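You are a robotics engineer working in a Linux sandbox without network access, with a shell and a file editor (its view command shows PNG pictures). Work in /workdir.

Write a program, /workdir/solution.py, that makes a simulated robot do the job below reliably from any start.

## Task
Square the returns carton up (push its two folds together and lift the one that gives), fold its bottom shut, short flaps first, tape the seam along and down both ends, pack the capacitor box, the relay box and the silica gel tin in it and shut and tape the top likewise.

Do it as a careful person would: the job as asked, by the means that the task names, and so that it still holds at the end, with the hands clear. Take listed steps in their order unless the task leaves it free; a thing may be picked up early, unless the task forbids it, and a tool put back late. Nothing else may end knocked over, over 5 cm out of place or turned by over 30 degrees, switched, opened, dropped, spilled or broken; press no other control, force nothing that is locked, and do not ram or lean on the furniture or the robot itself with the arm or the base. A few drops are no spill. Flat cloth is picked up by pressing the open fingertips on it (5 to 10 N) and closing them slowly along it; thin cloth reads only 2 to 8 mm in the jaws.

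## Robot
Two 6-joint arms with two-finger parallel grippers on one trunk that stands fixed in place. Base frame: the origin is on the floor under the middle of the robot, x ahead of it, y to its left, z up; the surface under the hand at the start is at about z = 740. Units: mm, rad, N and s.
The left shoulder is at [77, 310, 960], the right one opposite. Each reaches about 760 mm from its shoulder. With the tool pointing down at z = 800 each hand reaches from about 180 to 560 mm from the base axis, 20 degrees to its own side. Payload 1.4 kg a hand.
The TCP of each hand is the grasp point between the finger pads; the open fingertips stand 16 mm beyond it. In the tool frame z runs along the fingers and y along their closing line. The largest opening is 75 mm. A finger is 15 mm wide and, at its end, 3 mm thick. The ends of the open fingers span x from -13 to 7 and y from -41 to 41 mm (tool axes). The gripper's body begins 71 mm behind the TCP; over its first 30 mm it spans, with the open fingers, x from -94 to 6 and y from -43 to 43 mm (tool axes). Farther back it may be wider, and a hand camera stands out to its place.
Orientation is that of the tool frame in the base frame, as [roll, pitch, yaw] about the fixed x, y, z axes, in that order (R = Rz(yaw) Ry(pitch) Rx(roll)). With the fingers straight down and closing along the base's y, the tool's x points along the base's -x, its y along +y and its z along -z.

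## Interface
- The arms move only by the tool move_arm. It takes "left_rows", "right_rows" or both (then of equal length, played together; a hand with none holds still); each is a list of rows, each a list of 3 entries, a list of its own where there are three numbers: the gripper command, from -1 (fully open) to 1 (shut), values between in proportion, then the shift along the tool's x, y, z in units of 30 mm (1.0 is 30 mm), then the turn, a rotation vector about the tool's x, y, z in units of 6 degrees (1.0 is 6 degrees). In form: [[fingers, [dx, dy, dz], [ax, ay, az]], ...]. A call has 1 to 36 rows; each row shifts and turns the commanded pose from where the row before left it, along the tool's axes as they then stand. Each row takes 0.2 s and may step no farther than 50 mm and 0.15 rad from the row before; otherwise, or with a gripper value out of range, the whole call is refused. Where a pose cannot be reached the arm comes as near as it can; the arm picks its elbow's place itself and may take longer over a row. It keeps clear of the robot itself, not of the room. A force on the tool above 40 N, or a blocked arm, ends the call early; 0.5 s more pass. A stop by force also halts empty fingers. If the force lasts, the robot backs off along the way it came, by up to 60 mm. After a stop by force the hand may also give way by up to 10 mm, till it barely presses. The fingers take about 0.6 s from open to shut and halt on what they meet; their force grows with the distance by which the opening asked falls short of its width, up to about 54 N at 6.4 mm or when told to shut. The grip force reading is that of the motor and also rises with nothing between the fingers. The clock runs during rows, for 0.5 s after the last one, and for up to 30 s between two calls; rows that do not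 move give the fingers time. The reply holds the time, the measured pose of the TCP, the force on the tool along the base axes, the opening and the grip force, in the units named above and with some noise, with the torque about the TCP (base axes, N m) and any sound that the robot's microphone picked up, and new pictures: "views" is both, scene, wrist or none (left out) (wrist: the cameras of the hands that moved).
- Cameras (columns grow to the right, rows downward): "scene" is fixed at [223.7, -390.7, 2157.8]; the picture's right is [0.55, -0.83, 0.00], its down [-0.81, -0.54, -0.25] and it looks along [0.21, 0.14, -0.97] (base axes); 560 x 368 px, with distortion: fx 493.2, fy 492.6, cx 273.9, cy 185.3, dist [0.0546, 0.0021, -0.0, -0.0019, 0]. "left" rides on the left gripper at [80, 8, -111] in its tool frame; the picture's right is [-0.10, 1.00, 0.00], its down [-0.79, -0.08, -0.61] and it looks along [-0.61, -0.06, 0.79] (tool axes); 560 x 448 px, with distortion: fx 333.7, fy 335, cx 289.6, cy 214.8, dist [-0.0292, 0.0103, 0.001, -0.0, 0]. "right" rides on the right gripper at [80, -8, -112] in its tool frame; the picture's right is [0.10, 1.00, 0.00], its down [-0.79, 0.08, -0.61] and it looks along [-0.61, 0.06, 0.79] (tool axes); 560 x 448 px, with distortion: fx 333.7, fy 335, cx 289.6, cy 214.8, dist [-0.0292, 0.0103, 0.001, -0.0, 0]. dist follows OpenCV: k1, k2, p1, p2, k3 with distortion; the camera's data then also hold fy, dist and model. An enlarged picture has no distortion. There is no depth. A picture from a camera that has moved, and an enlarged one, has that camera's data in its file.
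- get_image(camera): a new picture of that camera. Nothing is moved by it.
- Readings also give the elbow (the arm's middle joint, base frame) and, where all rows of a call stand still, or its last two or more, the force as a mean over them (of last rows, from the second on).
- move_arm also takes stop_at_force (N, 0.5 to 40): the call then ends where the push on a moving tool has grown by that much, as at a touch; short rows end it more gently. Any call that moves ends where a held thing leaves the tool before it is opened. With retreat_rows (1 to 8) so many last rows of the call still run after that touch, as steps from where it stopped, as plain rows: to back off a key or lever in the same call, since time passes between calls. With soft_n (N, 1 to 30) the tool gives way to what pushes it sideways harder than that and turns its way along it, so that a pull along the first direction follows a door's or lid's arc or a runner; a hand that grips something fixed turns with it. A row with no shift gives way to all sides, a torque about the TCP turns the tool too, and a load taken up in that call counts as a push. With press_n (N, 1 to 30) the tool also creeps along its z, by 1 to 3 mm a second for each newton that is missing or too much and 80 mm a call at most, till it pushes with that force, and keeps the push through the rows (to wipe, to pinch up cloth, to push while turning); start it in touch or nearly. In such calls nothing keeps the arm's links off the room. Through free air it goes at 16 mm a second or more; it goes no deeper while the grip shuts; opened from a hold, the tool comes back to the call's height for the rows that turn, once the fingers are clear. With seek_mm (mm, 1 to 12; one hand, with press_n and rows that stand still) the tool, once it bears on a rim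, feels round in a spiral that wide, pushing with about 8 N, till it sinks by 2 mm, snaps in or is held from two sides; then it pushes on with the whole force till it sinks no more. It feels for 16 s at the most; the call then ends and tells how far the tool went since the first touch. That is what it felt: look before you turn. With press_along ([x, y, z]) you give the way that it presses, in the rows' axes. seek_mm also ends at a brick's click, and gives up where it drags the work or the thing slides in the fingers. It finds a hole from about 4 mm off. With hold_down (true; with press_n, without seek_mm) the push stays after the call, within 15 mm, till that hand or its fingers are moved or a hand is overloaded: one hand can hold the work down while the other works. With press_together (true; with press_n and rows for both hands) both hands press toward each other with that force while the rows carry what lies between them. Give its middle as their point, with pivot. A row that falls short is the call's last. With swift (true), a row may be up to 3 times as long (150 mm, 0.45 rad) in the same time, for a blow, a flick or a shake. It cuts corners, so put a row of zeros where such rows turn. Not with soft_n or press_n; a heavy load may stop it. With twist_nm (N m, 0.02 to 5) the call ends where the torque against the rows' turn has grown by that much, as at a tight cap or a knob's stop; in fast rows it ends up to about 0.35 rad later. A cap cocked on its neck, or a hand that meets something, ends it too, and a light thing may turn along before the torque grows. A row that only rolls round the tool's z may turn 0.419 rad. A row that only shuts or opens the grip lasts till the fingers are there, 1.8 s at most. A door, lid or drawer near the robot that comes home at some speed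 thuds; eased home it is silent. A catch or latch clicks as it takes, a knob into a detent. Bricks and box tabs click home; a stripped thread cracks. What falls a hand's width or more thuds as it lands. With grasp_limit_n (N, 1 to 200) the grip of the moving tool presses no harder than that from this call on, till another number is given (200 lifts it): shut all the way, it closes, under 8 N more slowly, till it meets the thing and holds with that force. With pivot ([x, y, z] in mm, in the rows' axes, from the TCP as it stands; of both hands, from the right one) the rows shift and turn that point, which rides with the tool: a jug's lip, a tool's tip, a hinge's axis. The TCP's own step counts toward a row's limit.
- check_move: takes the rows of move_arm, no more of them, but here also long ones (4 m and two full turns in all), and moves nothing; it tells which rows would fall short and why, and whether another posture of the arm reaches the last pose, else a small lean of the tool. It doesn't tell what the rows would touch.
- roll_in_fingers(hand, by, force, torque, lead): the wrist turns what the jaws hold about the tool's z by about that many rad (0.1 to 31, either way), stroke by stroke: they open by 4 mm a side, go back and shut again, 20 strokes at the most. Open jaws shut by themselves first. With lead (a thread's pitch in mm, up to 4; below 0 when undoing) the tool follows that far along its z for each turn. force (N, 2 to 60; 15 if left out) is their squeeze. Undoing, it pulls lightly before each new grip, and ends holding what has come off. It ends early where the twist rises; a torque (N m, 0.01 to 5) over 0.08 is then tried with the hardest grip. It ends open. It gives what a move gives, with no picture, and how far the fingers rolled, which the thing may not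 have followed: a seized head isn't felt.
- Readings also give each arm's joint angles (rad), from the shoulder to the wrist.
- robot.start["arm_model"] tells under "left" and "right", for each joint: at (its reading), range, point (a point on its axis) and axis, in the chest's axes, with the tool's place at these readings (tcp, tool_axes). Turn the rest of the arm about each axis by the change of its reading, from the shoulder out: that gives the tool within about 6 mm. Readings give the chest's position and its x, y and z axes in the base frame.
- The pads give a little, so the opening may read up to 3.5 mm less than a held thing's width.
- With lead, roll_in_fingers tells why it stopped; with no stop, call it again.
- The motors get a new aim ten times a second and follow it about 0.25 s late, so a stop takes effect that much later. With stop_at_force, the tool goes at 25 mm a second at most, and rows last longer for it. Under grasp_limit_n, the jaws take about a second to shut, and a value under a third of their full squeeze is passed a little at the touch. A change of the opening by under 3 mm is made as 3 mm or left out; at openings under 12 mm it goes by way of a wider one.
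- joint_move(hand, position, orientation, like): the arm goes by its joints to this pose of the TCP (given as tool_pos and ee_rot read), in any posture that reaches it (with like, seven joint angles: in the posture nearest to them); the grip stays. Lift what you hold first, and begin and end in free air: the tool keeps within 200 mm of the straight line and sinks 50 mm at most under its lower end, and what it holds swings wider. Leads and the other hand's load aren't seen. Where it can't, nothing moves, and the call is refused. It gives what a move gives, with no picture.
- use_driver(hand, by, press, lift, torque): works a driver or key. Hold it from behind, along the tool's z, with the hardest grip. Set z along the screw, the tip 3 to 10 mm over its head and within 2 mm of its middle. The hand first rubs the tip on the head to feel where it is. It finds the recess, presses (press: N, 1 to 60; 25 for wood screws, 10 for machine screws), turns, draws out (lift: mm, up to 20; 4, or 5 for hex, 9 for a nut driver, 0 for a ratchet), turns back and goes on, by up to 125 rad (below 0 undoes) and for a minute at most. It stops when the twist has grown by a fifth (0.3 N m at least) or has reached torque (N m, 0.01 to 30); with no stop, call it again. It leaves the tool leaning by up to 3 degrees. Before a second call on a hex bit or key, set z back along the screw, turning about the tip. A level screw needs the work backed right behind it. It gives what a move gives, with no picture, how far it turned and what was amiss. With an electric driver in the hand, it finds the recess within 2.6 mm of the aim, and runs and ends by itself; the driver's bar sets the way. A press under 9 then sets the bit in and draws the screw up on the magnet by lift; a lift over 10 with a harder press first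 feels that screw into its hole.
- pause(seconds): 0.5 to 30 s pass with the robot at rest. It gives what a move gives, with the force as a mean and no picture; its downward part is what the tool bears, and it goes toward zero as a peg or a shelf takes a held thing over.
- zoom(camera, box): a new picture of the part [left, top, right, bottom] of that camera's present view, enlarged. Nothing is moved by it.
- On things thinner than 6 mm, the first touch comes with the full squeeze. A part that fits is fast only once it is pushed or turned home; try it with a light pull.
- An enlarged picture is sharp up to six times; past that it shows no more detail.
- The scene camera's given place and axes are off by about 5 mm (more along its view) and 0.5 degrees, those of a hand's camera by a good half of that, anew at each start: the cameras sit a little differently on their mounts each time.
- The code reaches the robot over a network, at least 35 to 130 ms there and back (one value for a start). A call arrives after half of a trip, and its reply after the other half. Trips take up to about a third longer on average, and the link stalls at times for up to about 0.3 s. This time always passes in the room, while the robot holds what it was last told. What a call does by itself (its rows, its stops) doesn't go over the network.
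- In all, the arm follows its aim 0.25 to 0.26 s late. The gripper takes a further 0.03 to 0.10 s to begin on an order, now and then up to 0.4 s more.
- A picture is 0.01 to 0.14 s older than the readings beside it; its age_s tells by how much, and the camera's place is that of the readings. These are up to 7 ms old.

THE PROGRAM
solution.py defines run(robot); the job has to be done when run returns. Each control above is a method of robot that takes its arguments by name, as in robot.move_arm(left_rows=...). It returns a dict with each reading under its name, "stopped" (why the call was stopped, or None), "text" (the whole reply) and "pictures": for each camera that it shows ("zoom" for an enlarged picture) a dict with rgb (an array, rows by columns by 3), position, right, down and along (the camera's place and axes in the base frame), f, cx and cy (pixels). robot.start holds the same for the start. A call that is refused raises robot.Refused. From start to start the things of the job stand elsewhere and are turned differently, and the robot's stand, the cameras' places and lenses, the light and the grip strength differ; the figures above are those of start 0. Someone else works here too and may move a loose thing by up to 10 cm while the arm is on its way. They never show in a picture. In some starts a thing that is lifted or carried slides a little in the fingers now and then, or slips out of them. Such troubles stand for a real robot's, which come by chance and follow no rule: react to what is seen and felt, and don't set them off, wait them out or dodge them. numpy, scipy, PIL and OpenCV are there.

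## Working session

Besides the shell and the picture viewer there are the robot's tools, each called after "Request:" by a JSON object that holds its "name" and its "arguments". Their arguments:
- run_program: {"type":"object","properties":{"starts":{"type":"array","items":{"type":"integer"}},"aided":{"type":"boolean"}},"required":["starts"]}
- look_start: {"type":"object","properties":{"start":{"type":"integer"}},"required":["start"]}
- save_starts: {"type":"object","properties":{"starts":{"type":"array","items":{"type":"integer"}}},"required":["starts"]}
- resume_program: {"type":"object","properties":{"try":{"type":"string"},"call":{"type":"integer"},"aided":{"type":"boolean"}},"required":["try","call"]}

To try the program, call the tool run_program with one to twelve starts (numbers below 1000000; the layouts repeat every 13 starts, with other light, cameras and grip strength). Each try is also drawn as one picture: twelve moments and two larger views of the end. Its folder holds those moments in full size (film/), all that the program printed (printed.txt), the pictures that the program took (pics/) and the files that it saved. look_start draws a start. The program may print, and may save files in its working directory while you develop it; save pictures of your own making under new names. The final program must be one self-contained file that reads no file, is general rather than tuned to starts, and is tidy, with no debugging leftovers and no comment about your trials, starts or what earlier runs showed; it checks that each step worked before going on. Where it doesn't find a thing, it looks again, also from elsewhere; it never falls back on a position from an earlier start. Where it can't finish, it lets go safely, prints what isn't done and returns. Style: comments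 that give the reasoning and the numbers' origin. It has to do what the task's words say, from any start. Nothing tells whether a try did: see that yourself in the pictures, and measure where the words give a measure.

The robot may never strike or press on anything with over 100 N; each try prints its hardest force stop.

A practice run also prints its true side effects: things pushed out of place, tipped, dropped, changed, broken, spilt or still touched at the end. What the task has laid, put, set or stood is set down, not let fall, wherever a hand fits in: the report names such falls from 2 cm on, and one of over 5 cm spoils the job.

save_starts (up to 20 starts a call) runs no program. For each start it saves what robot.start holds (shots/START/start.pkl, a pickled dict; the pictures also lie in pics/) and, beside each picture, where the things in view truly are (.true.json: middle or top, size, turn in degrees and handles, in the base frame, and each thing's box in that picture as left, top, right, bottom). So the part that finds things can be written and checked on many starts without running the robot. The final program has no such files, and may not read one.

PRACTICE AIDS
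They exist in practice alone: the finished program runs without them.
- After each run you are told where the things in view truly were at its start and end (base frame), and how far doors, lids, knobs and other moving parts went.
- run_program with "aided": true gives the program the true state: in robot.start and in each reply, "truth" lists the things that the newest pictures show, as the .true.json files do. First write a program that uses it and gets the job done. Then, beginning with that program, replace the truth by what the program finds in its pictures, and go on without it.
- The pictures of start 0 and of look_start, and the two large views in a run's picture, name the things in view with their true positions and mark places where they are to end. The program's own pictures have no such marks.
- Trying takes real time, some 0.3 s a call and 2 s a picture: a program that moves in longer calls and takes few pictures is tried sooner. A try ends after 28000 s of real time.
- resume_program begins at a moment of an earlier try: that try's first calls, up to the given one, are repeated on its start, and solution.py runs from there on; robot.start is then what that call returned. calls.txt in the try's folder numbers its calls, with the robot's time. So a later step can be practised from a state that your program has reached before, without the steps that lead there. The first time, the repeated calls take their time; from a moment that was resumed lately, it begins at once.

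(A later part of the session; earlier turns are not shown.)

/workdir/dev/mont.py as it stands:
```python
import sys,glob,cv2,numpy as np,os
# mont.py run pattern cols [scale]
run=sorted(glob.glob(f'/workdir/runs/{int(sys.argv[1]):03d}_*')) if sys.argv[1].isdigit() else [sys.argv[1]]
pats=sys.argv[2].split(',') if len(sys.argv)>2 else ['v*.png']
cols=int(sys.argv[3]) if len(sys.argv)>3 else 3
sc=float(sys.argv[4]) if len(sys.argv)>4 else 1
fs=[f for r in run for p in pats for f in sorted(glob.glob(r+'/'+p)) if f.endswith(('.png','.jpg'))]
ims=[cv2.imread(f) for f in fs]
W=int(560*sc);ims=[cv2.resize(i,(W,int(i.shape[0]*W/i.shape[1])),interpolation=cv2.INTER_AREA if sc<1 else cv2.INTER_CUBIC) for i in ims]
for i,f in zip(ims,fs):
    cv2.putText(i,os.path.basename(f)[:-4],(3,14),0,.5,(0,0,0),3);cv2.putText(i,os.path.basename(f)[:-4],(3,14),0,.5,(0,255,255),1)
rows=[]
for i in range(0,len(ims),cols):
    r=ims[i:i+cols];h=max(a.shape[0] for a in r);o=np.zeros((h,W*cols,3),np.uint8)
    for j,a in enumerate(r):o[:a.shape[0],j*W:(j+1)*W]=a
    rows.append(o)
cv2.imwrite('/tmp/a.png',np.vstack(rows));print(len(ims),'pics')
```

```bash
cd /workdir; cat src/e_eyes.py; cat dev/har.py; cat dev/mocks.sh; cat dev/sub.py
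```

```text
class Eyes:
    """Takes pictures and finds the things in them."""

    def __init__(self, arms):
        self.arms = arms
        self.scene = View(arms.robot.start["pictures"]["scene"])
        self.cast = vec(0, 0, 0)
        self.shift = vec(0, 0, 0)  # from where the scene camera sees things to where the hands find them

    def view(self, points=None):
        """The scene camera's picture: all of it, or enlarged round some points."""
        robot = self.arms.robot
        if points is None:
            picture = robot.get_image(camera="scene")["pictures"]["scene"]
        else:
            p = self.scene.pixels(points.reshape(-1, 3) - self.shift)
            low = np.clip(p.min(0), 0, self.scene.size - 50)
            high = np.clip(p.max(0), low + 50, self.scene.size)
            picture = robot.zoom(camera="scene", box=[int(n) for n in (*low, *high)])["pictures"]["zoom"]
        view = View(picture, self.cast)
        view.position += self.shift
        return self.without_arms(view, 8)

    def without_arms(self, view, margin):
        for hand in HANDS:
            centres, radii = self.arms.balls(hand, inverse(hand, *self.arms.pose(hand))[0])
            view.hidden |= view.drawn([], (centres, radii + margin)) > 0
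        return view

    def around(self, centre, radius):
        return self.view(corners(centre, vec(radius, radius, 10), np.eye(3)))

    def about(self, carton, margin, others=()):
        """The carton with a margin round it. Left out are its contents, other things such as
        the gun's roll, and what is too dark to show a colour."""
        view = self.view(carton.outline() + corners(0, vec(margin, margin, 0), np.eye(3))[:, None, None])
        view.hidden |= view.drawn([corners(*b) for b in others]) > view.drawn(carton.outline())
        view.hidden |= (view.tones()[..., 2] < -1.6) & ~board_mask(view)
        if carton.under == SHUT:
            view.hidden |= view.drawn([corners(carton.middle - 15 * Z, vec(105, 70, 18), carton.frame)]) > 0
        return view

    def from_hand(self, hand):
        view = View(self.arms.robot.get_image(camera=hand)["pictures"][hand])
        view.hidden[320:] = True  # the gripper's rail
        return self.without_arms(view, 3)

    def peer(self, hand, target, normal, boxes, distance=150):
        """A hand's picture of a place on a surface, taken as squarely as the arm allows.
        The place comes to lie in the clear part of the picture, just beyond the fingertips."""
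        arms, aim = self.arms, vec(-0.3 * distance, 0, distance)
        R = np.array([down(heading, lean, side) for heading in range(-120, 121, 15)
                      for lean in (-15, 0, 15, 30, 45) for side in (0, -20, 20)])
        p = target - R @ aim
        facing = -(R @ unit(aim - vec(80, 0, -111))) @ normal
        room = arms.room(hand, p, R, boxes, -1, arms.balls(OTHER[hand]))
        effort = np.abs(inverse(hand, p, R)[0] - arms.joints(hand)).max(-1)
        best = np.argmax(np.minimum(3 * room, 60) + 40 * facing - 3 * effort)
        arms.travel({hand: (p[best], R[best])}, boxes, {hand: -1})
        return self.from_hand(hand)

    def sight(self, balls, points):
        """For each point, by how much the scene camera's line of sight to it clears the balls."""
        rays = points - self.scene.position
        rays /= np.linalg.norm(rays, axis=-1, keepdims=True)
        centres = balls[0] - self.scene.position
        aside = np.sqrt(np.maximum((centres ** 2).sum(-1)[..., None] - (centres @ rays.T) ** 2, 0))
        return (aside - balls[1][:, None]).min(-2)

    def make_way(self, points, boxes, hands=HANDS):
        """Parks those hands that hide any of the points, as near by as will do."""
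        arms, goals, points = self.arms, {}, points.reshape(-1, 3)
        for hand in hands:
            if (self.sight(arms.balls(hand), points) < 25).any():
                parks = [(shoulder(hand) + turn(Z, bearing * DEG) @ vec(out, 0, up), down(bearing, lean))
                         for bearing in SIDE[hand] * vec(-15, 0, 20, 40, 60, 75)
                         for out, up, lean in ((260, 40, 0), (330, 90, 25))]
                p, R = stack(parks)
                q = inverse(hand, p, R)[0]
                hides = (self.sight(arms.balls(hand, q), points) < 25).mean(-1)
                cramped = arms.room(hand, p, R, boxes) < 10
                goal = parks[np.argmin(1000 * cramped + 30 * hides + np.abs(q - arms.joints(hand)).max(-1))]
                if np.linalg.norm(goal[0] - arms.command[hand][0]) > 1:
                    goals[hand] = goal
        if goals:
            arms.travel(goals, boxes)

    def line_up(self, place, boxes):
        """The scene camera's given place is off, which shifts things on the table by up to 2 cm.
        Each hand shows it the fingertips over a clear place, and the difference is kept."""
        arms, errors = self.arms, []
        for hand in HANDS:
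            ray = place + 60 * SIDE[hand] * Y - self.scene.position
            spot = self.scene.position + ray * (1 + 45 / ray[2])
            R = np.array([down(heading, lean, side) for heading in range(-90, 91, 30)
                          for lean in (-20, 0, 25, 45) for side in (-52, -38, 38, 52)])
            p = spot - R @ FINGERTIP
            centres, radii = arms.balls(hand, inverse(hand, p, R)[0], 1)
            body = slice(2 * len(FINGER_BALLS), None)
            seen = self.sight((centres[:, body], radii[body]), spot[None])[:, 0]
            best = np.argmax(np.minimum(4 * arms.room(hand, p, R, boxes, 1), seen))
            self.make_way(place + grid(np.arange(-120, 121, 40), np.arange(-160, 161, 40), 0), boxes, [OTHER[hand]])
            arms.travel({hand: (p[best], R[best])}, boxes, {hand: 1})
            errors += fingertip_error(self.around(spot, 100), *arms.pose(hand))
        errors = [error for error in errors if np.linalg.norm(error) < 33]
        if errors:
            self.shift = self.shift + np.mean(errors, 0)
        return errors

    def carton(self, guesses, others, **steps):
        """The carton that fits best, from guesses at its state, with its misfit and the picture.
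        Where it is not near the first guess, it is looked for all over the table."""
        steps = dict(x=6, y=6, yaw=3, **steps)
        view = self.about(guesses[0], 70, others)
        best = *fit_outline(view, board_mask(view), guesses[0], steps), view
        if best[1] > 0.18:
            view = self.view()
            x, y, _ = card_patch(view, guesses[0].middle[2] - TABLE_Z).mean(0)
            fits = [fit_outline(view, board_mask(view), guess.but(x=x, y=y).moved(yaw=yaw), steps)
                    for guess in guesses for yaw in (0, -40, 40)]
            guess = min(fits, key=lambda fit: fit[1])[0]
            view = self.about(guess, 50, others)
            best = min(best, (*fit_outline(view, board_mask(view), guess, steps), view), key=lambda fit: fit[1])
        return best

    def flat(self):
        guess = guess_flat(self.view())
        view = self.about(guess, 30)
        flat, misfit = fit_outline(view, board_mask(view), guess, dict(x=5, y=5, yaw=2))
        return slot_side(view, flat), misfit

    def off_seam(self, carton, roller):
        """How far to the side of the seam the gun's roller is, by the band of tape that runs
        round it. The carton is found in the same picture, so the camera's own error drops out."""
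        view = self.view(np.vstack([*carton.outline(), corners(roller, vec(60, 60, 0), np.eye(3))]))
        carton = fit_outline(view, board_mask(view), carton, dict(x=4, y=4, yaw=2))[0]
        middle = roller - carton.v * ((roller - carton.middle) @ carton.v)
        places = middle + grid(np.arange(-9.0, 4), np.arange(-65.0, 66), 0) @ carton.frame.T
        band = np.convolve(view.sample(colours(view)[1], places).mean(0) - 0.3, np.ones(48), "same")
        DEBUG(view, roller, middle + (band.argmax() - 65.5) * carton.v)
        return band.argmax() - 65.5 if band.max() > 15 else (roller - middle) @ carton.v

    def tail(self, hand, carton, boxes):
        """How long a stretch of tape there is on the end wall next to this hand."""
        end = -SIDE[hand] * carton.u
        middle = carton.at(0, 0, carton.top()) + 124 * end
        view = self.peer(hand, middle - 40 * Z, end, boxes)
        taped = tape_along(view, middle + grid(np.arange(-15.0, 120), np.arange(-60.0, 60), 0) @ [-Z, carton.v, end])
        DEBUG(view, middle)
        return max((len(list(rows)) for tape, rows in itertools.groupby(taped) if tape), default=0)

    def good(self, view, name, others):
        """A good on the table. The best match in the whole picture is checked in an enlarged one;
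        if it fails there, the next best is tried. None if none holds."""
        hidden, size = view.hidden.copy(), Good.SIZES[name]
        view.hidden |= view.drawn([corners(*b) for b in others]) > 0
        guess, found = Good(name, vec(490, 70, TABLE_Z + 6 + size[2]), 0), (None, 0.3)
        for _ in range(3):
            rough = match_rim(view, guess, 330, 2.5, 88)[0]
            found = max(found, match_rim(self.around(rough.top, 85), rough, 20, 1.2), key=lambda match: match[1])
            if found[1] > 0.6:
                break
            view.hidden |= view.drawn([corners(*rough.boxes()[0])]) > 0
        view.hidden = hidden
        return found[0]
# development harness for the real program: logging, pictures, truth comparison, checkpoints
from dbg import *
import dbg,time,traceback
from lay import layout
class Counter:
    def __init__(s,robot,n=0):s.robot,s.n,s.start=robot,n,robot.start;s.Refused=getattr(robot,'Refused',RuntimeError)
    def __getattr__(s,k):
        f=getattr(s.robot,k)
        def g(**a):s.n+=1;return f(**a)
        return g
WATCH=set();J=[None];NP=[0];VERB=[1]
def pic(view,name,things=(),marks=()):
    im=view.rgb[:,:,::-1].copy()
    if view.hidden.any():
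        m=view.hidden.astype(np.uint8);im[cv2.dilate(m,np.ones((3,3)))>m]=(255,255,0)
    for th in things:
        m=view.drawn(th.outline() if hasattr(th,'outline') else [th.top+th.rim()[0]]);im[cv2.dilate(m,np.ones((3,3)))>m]=(255,0,0)
    for p in marks:cv2.circle(im,np.int32(view.pixels(p)).tolist(),3,(0,0,255),-1)
    NP[0]+=1;f=f'v{NP[0]:03d}_{name}';cv2.imwrite(f+'.jpg',im);pickle.dump(view,open(f+'.pkl','wb'));return f
def desc(c):
    if isinstance(c,Carton):return f'C({c.x:.0f},{c.y:.0f},y{c.yaw:.0f},p{c.pitch:.0f},s{c.skew:.0f})'
    if isinstance(c,Gun):return f'G({c.x:.0f},{c.y:.0f},y{c.yaw:.0f})'
    if isinstance(c,Good):return f'{c.name[:3]}({np.round(c.top).astype(int)},y{c.yaw:.0f})'
    return str(c)
def tstate(tag=''):
    a=J[0].arms
    if MOCK:return
    t=truth(a);o=[]
    for n,x in sorted(t.items()):
        if 'now' in x:
            if abs(x['now'])>=4 and n!='back wall' and not(n=='right wall' and 'left wall' in t):o.append(''.join(w[0] for w in n.replace('back','k').split()).upper()+f"={x['now']:.0f}")
        elif n=='carton':
            o.append(f"{np.array(x['centre']).astype(int)} y{x['yaw']+90:.0f} t{x['tilt']}")
            th=t['left wall']['now'] if 'left wall' in t else t['right wall']['now'] if 'right wall' in t else 180-t['back wall']['now'] if 'back wall' in t else 90
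            u=turn(Z,x['yaw']*DEG)@X;v=np.cross(Z,u);c=vec(*x['centre'])
            if x['tilt']<20:o.append(f"mid={np.round(c+85*np.cos(th*DEG)*u)[:2]}")
            else:
                e=85*np.cos(th*DEG)*u+87*np.sin(th*DEG)*v;e2=85*np.cos(th*DEG)*u-87*np.sin(th*DEG)*v;m=J[0].carton.middle
                o.append(f"mid={np.round(min(c+e,c+e2,key=lambda p:np.linalg.norm((p-m)[:2])))[:2]}")
        elif n in Good.SIZES and (J[0].carton.under==SHUT or tag=='end'):o.append(f"{n[:3]}{np.array(x['centre']).astype(int)}y{x['yaw']:.0f}t{x['tilt']}")
        elif 'tape' in n and 'gun' not in n:o.append(str(x))
        elif 'gun' in n and isinstance(J[0].held.get('right',[0])[0],Gun):o.append(f"gun{np.round((vec(*x['centre'])-J[0].carton.at(0,0,J[0].carton.top()))@J[0].carton.frame)} y{x['yaw']:.0f} t{x['tilt']}")
    if t:print('   T',tag,*o)
    return t
_fit=fit_outline;LAST=[None]
def fit2(view,mask,guess,steps):
    r=_fit(view,mask,guess,steps)
    if LAST[0] is not view:print('   fit',pic(view,'fit',[r[0]]),desc(r[0]),f'{r[1]:.3f}')
    LAST[0]=view;return r
dbg.fit_outline=fit2
_rim=match_rim
def rim2(view,guess,reach,*a,**k):
    r=_rim(view,guess,reach,*a,**k)
    if reach<200:print('   rim',pic(view,'rim',[r[0]]),desc(r[0]),f'{r[1]:.2f}')
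    return r
dbg.match_rim=rim2
def traced(cls,name,after=None):
    f=getattr(cls,name)
    def g(s,*a,**k):
        r=f(s,*a,**k)
        if after:after(s,r,a)
        return r
    setattr(cls,name,g)
if MOCK:
    Eyes.carton=lambda s,g,o,**k:(g[0].but(skew=float(os.environ.get('SK',70))) if g[0].skew==75 else g[0],0.,None);dbg.is_folded=lambda *a:True;dbg.pitch_of=lambda v,c:c.pitch;dbg.seam_taped=lambda *a:np.ones(3);dbg.tape_along=lambda *a:[1];_r2=rim2;dbg.match_rim=lambda v,g,reach,*a:(g,1.) if reach==45 else _r2(v,g,reach,*a);traced(Bench,'survey',lambda s,r,a:setattr(Table,'update',lambda *a:None));Bench.still_there=lambda s:True;Eyes.off_seam=lambda *a:0;Job.mind_gun=lambda s:0;Job.mind_flaps=lambda *s:0;Bench.find_gun=lambda s:setattr(s,'gun',s.gun or Gun(496,-468,-12));_f2=fit2;dbg.fit_outline=lambda v,m,g,st:(g,0.) if isinstance(g,Gun) else _f2(v,m,g,st)
traced(Bench,'look',lambda s,r,a:(print(f'  look t={s.arms.reading["clock"]:.0f}',desc(s.carton)),tstate()))
traced(Bench,'plan_shove',lambda s,r,a:print('  shove',desc(a[0]),'->',desc(r[1][-1]),[(g[0].round(),g[2][:,2].round(1)) for g in r[0].values()]))
traced(Eyes,'line_up',lambda s,r,a:print('  lineup',r))
dbg.DEBUG=lambda v,*m:pic(v,'tip',marks=m)
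dbg.PINCH=PINCH=[30]
def SNAP(j,cam='scene',things=(),marks=(),r=260):
    if MOCK:return
    v=j.eyes.around(j.carton.at(0,0,180),r) if cam=='scene' else j.eyes.from_hand(cam)
    v.hidden[:]=False;print('   snap',pic(v,cam,things,marks));return v
dbg.SNAP=SNAP
def _mv(s,r,a):
    if sys._getframe(2).f_code.co_name=="go":return tstate() if "go" in WATCH else None
    if VERB[0]:one(s,f'  {sys._getframe(2).f_code.co_name}:{sys._getframe(2).f_lineno}'+('' if r in(True,None) else ' STOP'),list(a[0]) if isinstance(a[0],dict) else HANDS)
    if VERB[0]>1 or sys._getframe(2).f_code.co_name in WATCH:tstate()
traced(Arms,'land',lambda s,r,a:print('   land',a[0],round(r)))
for n in('move','fingers'):traced(Arms,n,_mv)
def find_ck(st):
    best=None
    for f in glob.glob('/workdir/runs/*/ck_*.idx'):
        v=np.loadtxt(f);d=abs(v[0]-st['clock'])*.3+np.abs(v[1:]-np.r_[st['left_tool_pos'],st['right_tool_pos']]).max()
        if best is None or d<best[0]:best=d,f
    print('ck',best);return best[1][:-3]+'pkl'
def go(robot,verb=1,first=None,last=None,extra=()):
    """runs the job's steps with checkpoints; resumes at the checkpoint named in dev/resume.txt"""
    quiet();VERB[0]=verb;r=Counter(robot);k0=0
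    if robot.start['clock']>1 or MOCK and os.environ.get('CK'):
        f=os.environ.get('CK') or find_ck(robot.start)
        job,r.n,k0,NP[0]=pickle.load(open(f,'rb'));job.arms.robot=r;print('resumed',f,robot.start['clock'],job.arms.reading['clock'])
        for k,v in dict(held={},trial=0,gun_home=None).items():job.__dict__.setdefault(k,v)
        job.arms.__dict__.setdefault('unsure',set());job.table.__dict__.setdefault('near',MAP[job.table.edge,0,0])
        if MOCK:robot.r=dict(job.arms.reading);Table.update=lambda *a:None
        k0=dict(fold=3,flaps=4,tape=7,flip=8).get(k0,k0)
    else:job=Job(r)
    J[0]=job;t0=time.time()
    for i,(name,f) in enumerate(job.steps()):
        if i<(k0 if first is None else first):continue
        if i:
            job.arms.robot=None;rd=job.arms.reading;job.arms.reading={k:v for k,v in rd.items() if k not in('pictures','truth')}
            pickle.dump((job,r.n,i,NP[0]),open(f'ck_{i}.pkl','wb'));job.arms.robot=r
            np.savetxt(f'ck_{i}.idx',np.r_[rd['clock'],rd['left_tool_pos'],rd['right_tool_pos']])
        if last is not None and i>last:break
        print(f'== {i} {name} call={r.n} t={job.arms.reading["clock"]:.0f} real={time.time()-t0:.0f} cpu={time.process_time():.0f}')
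        try:ok=job.attempt(name,f)
        except Exception as e:
            print('FAILED',name,repr(e));traceback.print_exc(file=sys.stdout,limit=-3);ok=False
        if not ok:print('GAVE UP',name);tstate();job.attempt('stand back',job.stand_back);break
    else:job.stand_back();print('DONE')
    print('END t=%.0f'%job.arms.reading['clock']);tstate('end')
#!/bin/bash
# mocks.sh RUN STEP starts... : dry runs from checkpoints
export OMP_NUM_THREADS=1; r=$1; k=$2; shift 2
for s in "$@"; do ( M=$s CK=/workdir/runs/${r}_start$s/ck_$k.pkl python3 /workdir/dev/mock.py 6 > /tmp/mock_$s.log 2>&1 ) & done; wait
for s in "$@"; do echo "--- $s"; grep -E "${G:-Trying|GAVE|FAILED|DONE}" /tmp/mock$s/out.txt | uniq | cut -c1-200 | sed 's/np.float64//g'; grep -E "${W:-reach|Error}" /tmp/mock_$s.log | head -8 | cut -c1-130; done
def sub(f,a,b):
    f='/workdir/src/'+f if '/' not in f else f
    s=open(f).read();assert s.count(a)==1,(f,a,s.count(a));open(f,'w').write(s.replace(a,b))
def cut(f,a,b,new):
    f='/workdir/src/'+f if '/' not in f else f
    s=open(f).read();i=s.index(a);j=s.index(b,i) if b else len(s);open(f,'w').write(s[:i]+new+s[j:])
```

```bash
cd /workdir; ls runs/081_start77 | head -80 | tr '\n' ' '; echo; sed -n '/^== 7 /,$p' runs/081_start77/printed.txt | cut -c1-220 | head -60
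```

```text
calls.txt ck_1.idx ck_1.pkl ck_2.idx ck_2.pkl ck_3.idx ck_3.pkl ck_4.idx ck_4.pkl ck_5.idx ck_5.pkl ck_6.idx ck_6.pkl ck_7.idx ck_7.pkl film film.png log.pkl out.txt pics printed.txt solution.py v001_fit.jpg v001_fit.pkl v002_rim.jpg v002_rim.pkl v003_rim.jpg v003_rim.pkl v004_rim.jpg v004_rim.pkl v005_rim.jpg v005_rim.pkl v006_rim.jpg v006_rim.pkl v007_tip.jpg v007_tip.pkl v008_tip.jpg v008_tip.pkl v009_fit.jpg v009_fit.pkl v010_fit.jpg v010_fit.pkl v011_fit.jpg v011_fit.pkl v012_fit.jpg v012_fit.pkl v013_fit.jpg v013_fit.pkl v014_fit.jpg v014_fit.pkl v015_fit.jpg v015_fit.pkl v016_fit.jpg v016_fit.pkl v017_fit.jpg v017_fit.pkl v018_fit.jpg v018_fit.pkl v019_fit.jpg v019_fit.pkl v020_fit.jpg v020_fit.pkl v021_fit.jpg v021_fit.pkl v022_fit.jpg v022_fit.pkl v023_fit.jpg v023_fit.pkl v024_fit.jpg v024_fit.pkl v025_fit.jpg v025_fit.pkl v026_fit.jpg v026_fit.pkl v027_fit.jpg v027_fit.pkl v028_fit.jpg v028_fit.pkl v029_fit.jpg v029_fit.pkl 
```

```bash
cd /workdir; grep -n '' runs/081_start77/out.txt | sed -n '/== 7 /,$p' | cut -c1-200 | head -50; python3 dev/mont.py runs/081_start77 'v009*.jpg,v025*.jpg,v026*.jpg,v027*.jpg,v028*.jpg,v029*.jpg' 3 0.8
```

```text
131:== 7 tape the bottom call=140 t=308 real=410 cpu=21
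132:  shove C(450,-180,y39,p90,s86) -> C(450,-180,y39,p90,s86) [(array([-124.,  -67.,  151.]), array([ 0.8,  0. , -0.6])), (array([124., -67., 151.]), array([-0.6,  0.7, -0.4]))]
133:   fit v024_fit C(445,-194,y9,p90,s86) 0.101
134:  slide:185 t=318 | l [352 -79 889] e=[-6  9 -9] F=[-3 10  2] | r [ 402 -328  895] e=[ 7 -9 -1] F=[ 2 -9 -2]
135:  slide:190 t=319 | l [352 -79 889] e=[-6  9 -9] F=[-3 10  1] | r [ 402 -328  895] e=[ 7 -9 -1] F=[ 2 -9  0]
136:  slide:190 t=320 | l [341 -89 888] e=[ -8   8 -11] F=[-1  4 -2] | r [ 422 -328  891] e=[ 8 -6 -2] F=[ 2 -4  1]
137:  slide:190 t=322 | l [331 -99 888] e=[ -9   8 -14] F=[ 0  3 -2] | r [ 437 -327  892] e=[ 5 -5 -1] F=[ 1 -2  0]
138:  slide:190 t=323 | l [ 324 -111  890] e=[-10   7 -13] F=[-1  2 -2] | r [ 458 -322  894] e=[ 6 -3  1] F=[ 2 -2  0]
139:  slide:190 t=325 | l [ 319 -125  893] e=[ -8   7 -10] F=[-3  4 -1] | r [ 476 -317  894] e=[ 6 -3  2] F=[ 0 -1  0]
140:  slide:190 t=326 | l [ 318 -127  891] e=[ -8   6 -10] F=[-2  2  1] | r [ 476 -317  894] e=[ 6 -3  1] F=[ 0 -2  0]
141:  slide:199 t=327 | l [ 317 -127  889] e=[ -9   6 -11] F=[-2  3  0] | r [ 476 -316  893] e=[ 5 -3  0] F=[ 4 -4 -1]
142:  slide:203 t=329 | l [ 298 -105  888] e=[-1  0 -1] F=[ 1 -1  0] | r [ 495 -338  894] e=[2 0 1] F=[-2  1  1]
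143:   fit v025_fit C(440,-185,y43,p90,s86) 0.106
144:  look t=333 C(440,-185,y43,p90,s86)
145:   T  KBF=26 [ 375 -240  876] y43 t90 mid=[ 440. -182.] FBF=52 LBF=88 LW=89 RBF=87
146:   fit v026_fit G(579,-591,y-6) 0.130
147:  take_gun:13 t=340 | r [ 553 -602  793] e=[25  0 36] F=[-9  0 34] w=59.8
148:  take_gun:14 t=342 | r [ 559 -604  792] e=[31 -2 35] F=[-5  3 27]
149:  take_gun:16 t=343 | r [ 554 -608  804] e=[27 -5 19] F=[ 4 -1  6]
150:Trying to tape the bottom: the tape gun is not in the hand.
151:  back_off:29 t=344 | l [ 388  214 1036] e=[0 1 0] F=[ 1 -1  0]
152:  back_off:30 t=345 | l [ 388  214 1036] e=[0 1 0] F=[ 2 -1  1]
153:  back_off:29 t=347 | r [ 557 -607  806] e=[3 0 3] F=[0 0 0]
154:  back_off:30 t=350 | r [ 556 -608  864] e=[2 0 0] F=[1 0 0]
155:   fit v027_fit C(441,-185,y43,p90,s86) 0.104
156:  look t=350 C(441,-185,y43,p90,s86)
157:   T  KBF=26 [ 375 -240  876] y43 t90 mid=[ 440. -182.] FBF=52 LBF=88 LW=89 RBF=87
158:   fit v028_fit G(600,-596,y-7) 0.111
159:   fit v029_fit G(614,-601,y-7) 0.195
160:  take_gun:13 t=362 | r [ 586 -611  792] e=[23 -1 36] F=[-8 -1 32] w=59.8
161:  take_gun:14 t=364 | r [ 568 -610  761] e=[6 1 5] F=[-2  2  2]
162:  take_gun:16 t=365 | r [ 563 -610  783] e=[2 1 0] F=[ 1  1 -1]
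163:Trying to tape the bottom: the tape gun is not in the hand.
164:  back_off:29 t=366 | l [ 388  214 1036] e=[0 0 0] F=[1 0 0]
165:  back_off:30 t=367 | l [ 388  214 1036] e=[0 0 0] F=[1 0 0]
166:  back_off:29 t=368 | r [ 566 -610  786] e=[2 0 3] F=[-2  2  1]
167:  back_off:30 t=372 | r [ 565 -610  842] e=[ 2  0 -1] F=[0 0 0]
168:   fit v030_fit C(441,-185,y43,p90,s86) 0.105
169:  look t=372 C(441,-185,y43,p90,s86)
170:   T  KBF=26 [ 375 -240  876] y43 t90 mid=[ 440. -182.] FBF=52 LBF=88 LW=89 RBF=87
171:   fit v031_fit G(659,-629,y-3) 0.108
172:   fit v032_fit G(684,-623,y-5) 0.285
173:  take_gun:13 t=380 | r [ 677 -661  828] e=[ 41 -22  66] F=[-2  1 18] w=59.2
174:  take_gun:14 t=382 | r [ 670 -658  814] e=[ 35 -19  52] F=[ 0  0 11]
175:  take_gun:16 t=384 | r [ 654 -651  816] e=[ 20 -12  28] F=[ 2 -1  4]
176:Trying to tape the bottom: the tape gun is not in the hand.
177:  back_off:29 t=385 | l [ 387  215 1036] e=[-1  0  0] F=[-1  0  0]
178:  back_off:30 t=386 | l [ 387  215 1036] e=[-1  0  0] F=[0 0 1]
179:  back_off:29 t=387 | r [ 656 -651  818] e=[2 0 3] F=[-3  3  1]
180:  back_off:30 t=391 | r [ 655 -651  875] e=[1 0 0] F=[ 0  0 -2]
6 pics
```

View /tmp/a.png

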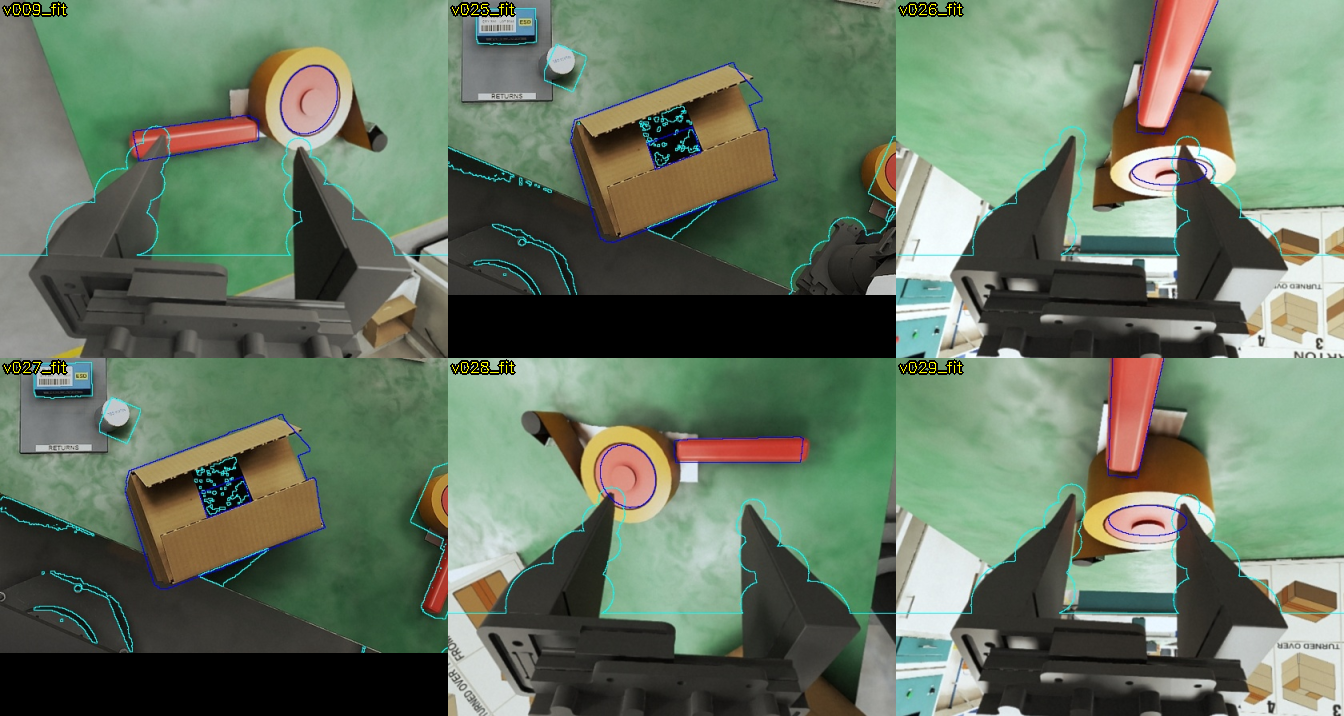

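```bash
cd /workdir; grep -n '' runs/081_start71/out.txt | sed -n '/== 7 /,$p' | grep -v -E 'slide:|back_off' | cut -c1-170 | head -70; cat dev/dbg.py | head -60
```

```text
172:== 7 tape the bottom call=185 t=396 real=493 cpu=27
173:  shove C(450,-180,y39,p90,s88) -> C(450,-180,y39,p90,s88) [(array([-124.,  -67.,  151.]), array([ 0.8,  0. , -0.6])), (array([124., -67., 151.]), array([-0.6,  0.7, 
174:   fit v032_fit C(457,-194,y9,p90,s88) 0.026
184:   fit v033_fit C(450,-188,y40,p90,s88) 0.039
185:  look t=421 C(450,-188,y40,p90,s88)
186:   T  KBF=27 [ 378 -237  876] y40 t90 mid=[ 446. -182.] FBF=52 LBF=88 LW=89 RBF=87
187:   fit v034_fit G(511,-478,y-13) 0.075
188:  take_gun:13 t=427 | r [ 454 -482  754] e=[-1  1  1] F=[ 0 -2  1] w=59.8
189:  take_gun:14 t=429 | r [ 454 -483  754] e=[-1  0  1] F=[-2  1  1] w=22.0
190:  take_gun:16 t=430 | r [ 446 -481  777] e=[-9  2 -4] F=[ 1  0 -5] w=21.7
191:  carry_gun:42 t=434 | r [ 405 -587  779] e=[-3 -5 -2] F=[ 0 -2 -4] w=21.7
192:WARN hits right -3 ball 40 row 6 of 7
193:  put_gun:24 t=437 | r [ 404 -587  752] e=[-4 -5  2] F=[-2  3  1] w=21.7
194:WARN hits right -3 ball 40 row 0 of 1
195:  put_gun:25 t=438 | r [ 407 -583  752] e=[-1 -1  2] F=[0 1 0] w=59.8
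196:  put_gun:28 t=440 | r [ 405 -583  823] e=[-3 -1  0] F=[ 0  0 -1] w=59.8
197:   fit v035_fit C(450,-188,y40,p90,s88) 0.037
198:  tape:68 t=450 | l [ 423 -170  924] e=[ 21 -37  45] F=[-4  6 21]
199:   T  KBF=34 [ 402 -216  876] y38 t90 mid=[ 471. -163.] FBF=61 LBF=88 LW=90 RBF=88
200:   fit v036_fit G(418,-552,y49) 0.026
201:  take_gun:13 t=459 | r [ 391 -609  753] e=[-1  0  2] F=[0 0 0] w=59.8
202:  take_gun:14 t=460 | r [ 391 -609  752] e=[-1  1  2] F=[-1  1  1] w=21.7
203:  take_gun:16 t=462 | r [ 388 -616  772] e=[-3 -6 -7] F=[ 0 -1 -5] w=21.7
204:       [172 -64  -8] short [ 5. -0. -5.] F [-2. -0. -0.] trim [0. 0. 0.] err [0. 0. 0.] 0
205:   fit v037_fit C(476,-170,y38,p90,s88) 0.048
206:       [146 -64  -8] short [-1.  1.  1.] F [1. 0. 2.] trim [ 5. -0. -5.] err [ 0. 25.  0.] 0
207:       [136 -64  -8] short [ 6. -5. -4.] F [6. 1. 1.] trim [ 5. -0. -5.] err [ 0. 25.  0.] 0
208:       [136 -62  -8] short [ 2. -3. -3.] F [7. 1. 0.] trim [ 5. -4. -7.] err [-4. 25.  0.] 0
209:       [136 -50  -8] short [ 1. -2. -2.] F [ 4.  0. -1.] trim [ 5. -7. -8.] err [-5. 25.  0.] 0
210:       [136 -38  -8] short [ 1.  0. -1.] F [ 5.  1. -0.] trim [ 5. -9. -9.] err [-6. 25.  0.] 0
211:       [136 -26  -8] short [ 0.  0. -0.] F [ 4.  0. -2.] trim [  5.  -9. -10.] err [-6. 25.  0.] 0
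212:       [136 -64  -8] short [ 1. -1. -3.] F [ 5. -0.  2.] trim [  5.  -9. -10.] err [-7. 25.  0.] 0
213:       [136 -62  -8] short [ 1. -1.  1.] F [7. 1. 2.] trim [  5.  -9. -12.] err [-7. 25.  0.] 0
214:       [136 -50  -8] short [ 0. -0. -1.] F [4. 0. 0.] trim [  5. -10. -11.] err [-8. 25.  0.] 0
215:       [136 -38  -8] short [0. 0. 0.] F [ 6.  1. -1.] trim [  5. -11. -12.] err [-8. 25.  0.] 0
216:       [136 -26  -8] short [ 1. -0. -1.] F [9. 2. 2.] trim [  5. -10. -11.] err [-8. 25.  0.] 0
217:       [136 -64  -8] short [ 1.  0. -3.] F [ 6. -0.  2.] trim [  5. -10. -12.] err [-9. 25.  0.] 0
218:       [136 -62  -8] short [ 0. -0.  1.] F [8. 1. 1.] trim [  5. -10. -13.] err [-10.  25.   0.] 0
219:       [136 -50  -8] short [0. 0. 0.] F [ 7. -1. -1.] trim [  5. -10. -13.] err [-10.  25.   0.] 0
220:       [136 -38  -8] short [ 0.  0. -1.] F [ 4. -0. -1.] trim [  5. -10. -13.] err [-10.  25.   0.] 0
221:       [136 -26  -8] short [ 0.  0. -1.] F [ 5. -1. -2.] trim [  5. -10. -13.] err [-10.  25.   0.] 0
222:       [136 -14  -8] short [ 0. -1.  0.] F [ 8. -0.  1.] trim [  5. -10. -13.] err [-10.  25.   0.] 0
223:       [136  -3  -8] short [ 0. -0.  1.] F [ 7. -0. -1.] trim [  5. -11. -13.] err [-11.  25.   0.] 0
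224:       [110  22   0] short [10.  7. -2.] F [3. 0. 4.] trim [  5. -11.  -5.] err [-11.  25.   0.] 0
225:       [110  12   2] short [22. 10.  2.] F [ 0. -1.  3.] trim [  5. -11.  -5.] err [-11.  25.   0.] 0
226:       [110  12   2] short [17.  7.  5.] F [-4. -2.  0.] trim [16. -3. -5.] err [-11.  25.  -1.] 0
227:       [90 12  8] short [ 3. -0.  7.] F [1. 1. 3.] trim [24.  3. -5.] err [-11.  25.  -5.] 0
228:       [68 12  8] short [-6. -2.  5.] F [1. 1. 4.] trim [25.  3. -5.] err [-11.  25. -10.] 0
229:       [46 12  8] short [-23.  -3.   3.] F [3. 1. 3.] trim [22.  1. -5.] err [-11.  25. -14.] 0
230:       [25 12  8] short [-46.  -3.  -1.] F [9. 2. 2.] trim [11. -1. -5.] err [-11.  25. -16.] 0
231:Trying to tape the bottom: the roller has lost its way on the carton.
236:WARN hits right -3 ball 40 row 8 of 9
237:  put_gun:24 t=540 | r [ 396 -602  754] e=[4 7 6] F=[-1  1  2] w=21.7
238:WARN hits right -3 ball 40 row 0 of 1
239:  put_gun:25 t=541 | r [ 393 -608  749] e=[1 2 2] F=[-1  1  0] w=59.8
240:  put_gun:28 t=543 | r [ 393 -608  820] e=[ 1  1 -1] F=[ 0  1 -2] w=59.8
241:   fit v039_fit C(437,-250,y11,p90,s88) 0.027
242:  look t=546 C(437,-250,y11,p90,s88)
243:   T  KBF=31 [ 347 -259  876] y10 t90 mid=[ 433. -245.] FBF=50 LW=89 RBF=87
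244:   fit v040_fit G(431,-552,y52) 0.072
245:  shove C(450,-180,y39,p90,s88) -> C(450,-180,y39,p90,s88) [(array([-124.,  -67.,  151.]), array([ 0.8,  0. , -0.6])), (array([124., -67., 151.]), array([-0.6,  0.7, 
246:   fit v041_fit C(429,-260,y11,p90,s88) 0.098
247:   fit v042_fit C(432,-261,y14,p90,s88) 0.035
248:  look t=561 C(432,-261,y14,p90,s88)
249:   T  [ 343 -275  876] y14 t90 mid=[ 428. -255.] FBF=50 LBF=88 LW=89 RBF=87
250:  shove C(450,-180,y39,p90,s88) -> C(450,-180,y39,p90,s88) [(array([-124.,    0.,  151.]), array([ 0.8,  0. , -0.6])), (array([124.,   0., 151.]), array([-0.6,  0.7, 
251:   fit v043_fit C(432,-261,y14,p90,s88) 0.047
263:   fit v044_fit C(437,-182,y32,p90,s88) 0.044
264:  look t=586 C(437,-182,y32,p90,s88)
265:   T  KBF=30 [ 358 -222  876] y32 t90 mid=[ 432. -177.] FBF=47 LBF=88 LW=89 RBF=87
# development harness: loads the parts of the program and adds logging
import sys,glob,pickle,os
for _f in sorted(glob.glob('/workdir/src/*.py')):
    exec(compile(open(_f).read(),_f,'exec'),globals())
np.set_printoptions(precision=1,suppress=True,linewidth=170)
from lib import project,ray as _ray,onz
_play=Arms.play
WORLD=[]
def _logged(s,paths,settle=1,**k):
    for h,v in paths.items():
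        q,m=inverse(h,np.array([a for a,b in v]),np.array([b for a,b in v]))
        if m.min()<.02:print('WARN reach',h,round(m.min(),2),q[m.argmin()]/DEG)
        d=box_gaps(s.balls(h,q),FIXED+WORLD);d[:,[0,1,2,3,10,11,12,13]]=99
        if d.min()<0 and 'stop_at_force' not in k:print('WARN hits',h,round(d.min()),'ball',np.unravel_index(d.argmin(),d.shape)[1],'row',np.unravel_index(d.argmin(),d.shape)[0],'of',len(v))
    n=max(len(v) for v in paths.values())
    B=[s.balls(h,np.array([inverse(h,*paths[h][min(i,len(paths[h])-1)])[0] if h in paths else s.joints(h) for i in range(n)])) for h in HANDS]
    if ball_gap(*B).min()<3:print('WARN arms',round(ball_gap(*B).min()))
    ok=_play(s,paths,settle,**k)
    ex=[l for l in s.reading['text'].split('\n') if l and not l.startswith(('clock','left_','right_','chest')) and 'allow a turn' not in l and 'as was asked' not in l and not re.fullmatch(r'stops so far: \d+.{0,25}',l)]
    if ex:print('   |',*[e[:170] for e in ex])
    pickle.dump((dict(s.command),dict(s.grip),{k:v for k,v in s.reading.items() if k not in('pictures','truth')}),open('log.pkl','ab'))
    return ok
Arms.play=_logged
def quiet(): sys.stdout=open('out.txt','w',buffering=1)
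def resumed(robot,run):
    a=Arms(robot);f=open(glob.glob(f'/workdir/runs/{run:03d}_*' if isinstance(run,int) else f'/workdir/runs/{run}')[0]+'/log.pkl','rb')
    try:
        while True:
            x=pickle.load(f);c,r=x[0],x[-1];g=x[1] if len(x)==3 else {h:1 for h in HANDS}
            if r['clock']<=robot.start['clock']+.3:a.command,a.grip=c,g
    except EOFError:pass
    return a
def one(a,tag,hs=HANDS):
    o=f"{tag} t={a.reading['clock']:.0f}"
    for h in hs:
        o+=f" | {h[0]} {np.round(a.point(h)).astype(int)} e={np.round(a.pose(h)[0]-a.command[h][0]).astype(int)} F={np.round(a.force(h)).astype(int)}"
        if .5<a.width(h)<74:o+=f" w={a.width(h)}"
    print(o)
def truth(a):
    t=a.robot.check_move(right_rows=[[a.grip['right'],[0,0,0],[0,0,0]]]).get('truth') or []
    return {x['name'].replace('returns carton','').strip() or 'carton':x for x in t}
def state(a,tag='',gun=False):
    t=truth(a);o=[]
    for n,x in sorted(t.items()):
        if 'now' in x:
            if abs(x['now'])>=2 and n!='back wall' and not(n=='right wall' and 'left wall' in t):o.append(''.join(w[0] for w in n.replace('back','k').split()).upper()+f"={x['now']:.0f}")
        elif n=='carton' or gun and 'gun' in n:o.append(f"{n[-3:]}={np.array(x['centre']).astype(int)} y{x['yaw']:.0f} t{x['tilt']}")
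        elif 'tape' in n and 'gun' not in n:o.append(str(x))
    print('   S',tag,*o);return t
_n=[0]
def save(a,p,name):
    _n[0]+=1;f=f'v{_n[0]:02d}_{name}';cv2.imwrite(f+'.png',p['rgb'][:,:,::-1]);pickle.dump((p,{k:v for k,v in a.reading.items() if k!='pictures'}),open(f+'.pkl','wb'))
def look(a,pt,size=400,name='s'):
    if not hasattr(a,'sc'):a.sc=a.robot.start['pictures'].get('scene') or a.robot.get_image(camera='scene')['pictures']['scene']
    c=a.sc;u=project(c,pt);w=size*c['f']/((pt-c['position'])@c['along'])/2;hh,ww=c['rgb'].shape[:2];w2=min(w*ww/hh,ww/2);w=min(w,hh/2)
    x=np.clip(u[0],w2,ww-w2);y=np.clip(u[1],w,hh-w)
    save(a,a.robot.zoom(camera='scene',box=[int(x-w2),int(y-w),int(x+w2),int(y+w)])['pictures']['zoom'],name)
def wrist(a,h,name='w'): save(a,a.robot.get_image(camera=h)['pictures'][h],name)
def sleeve(O,M,th=90,bot=(0,0,0,0),top=(0,0,0,0)):
    import geo
```

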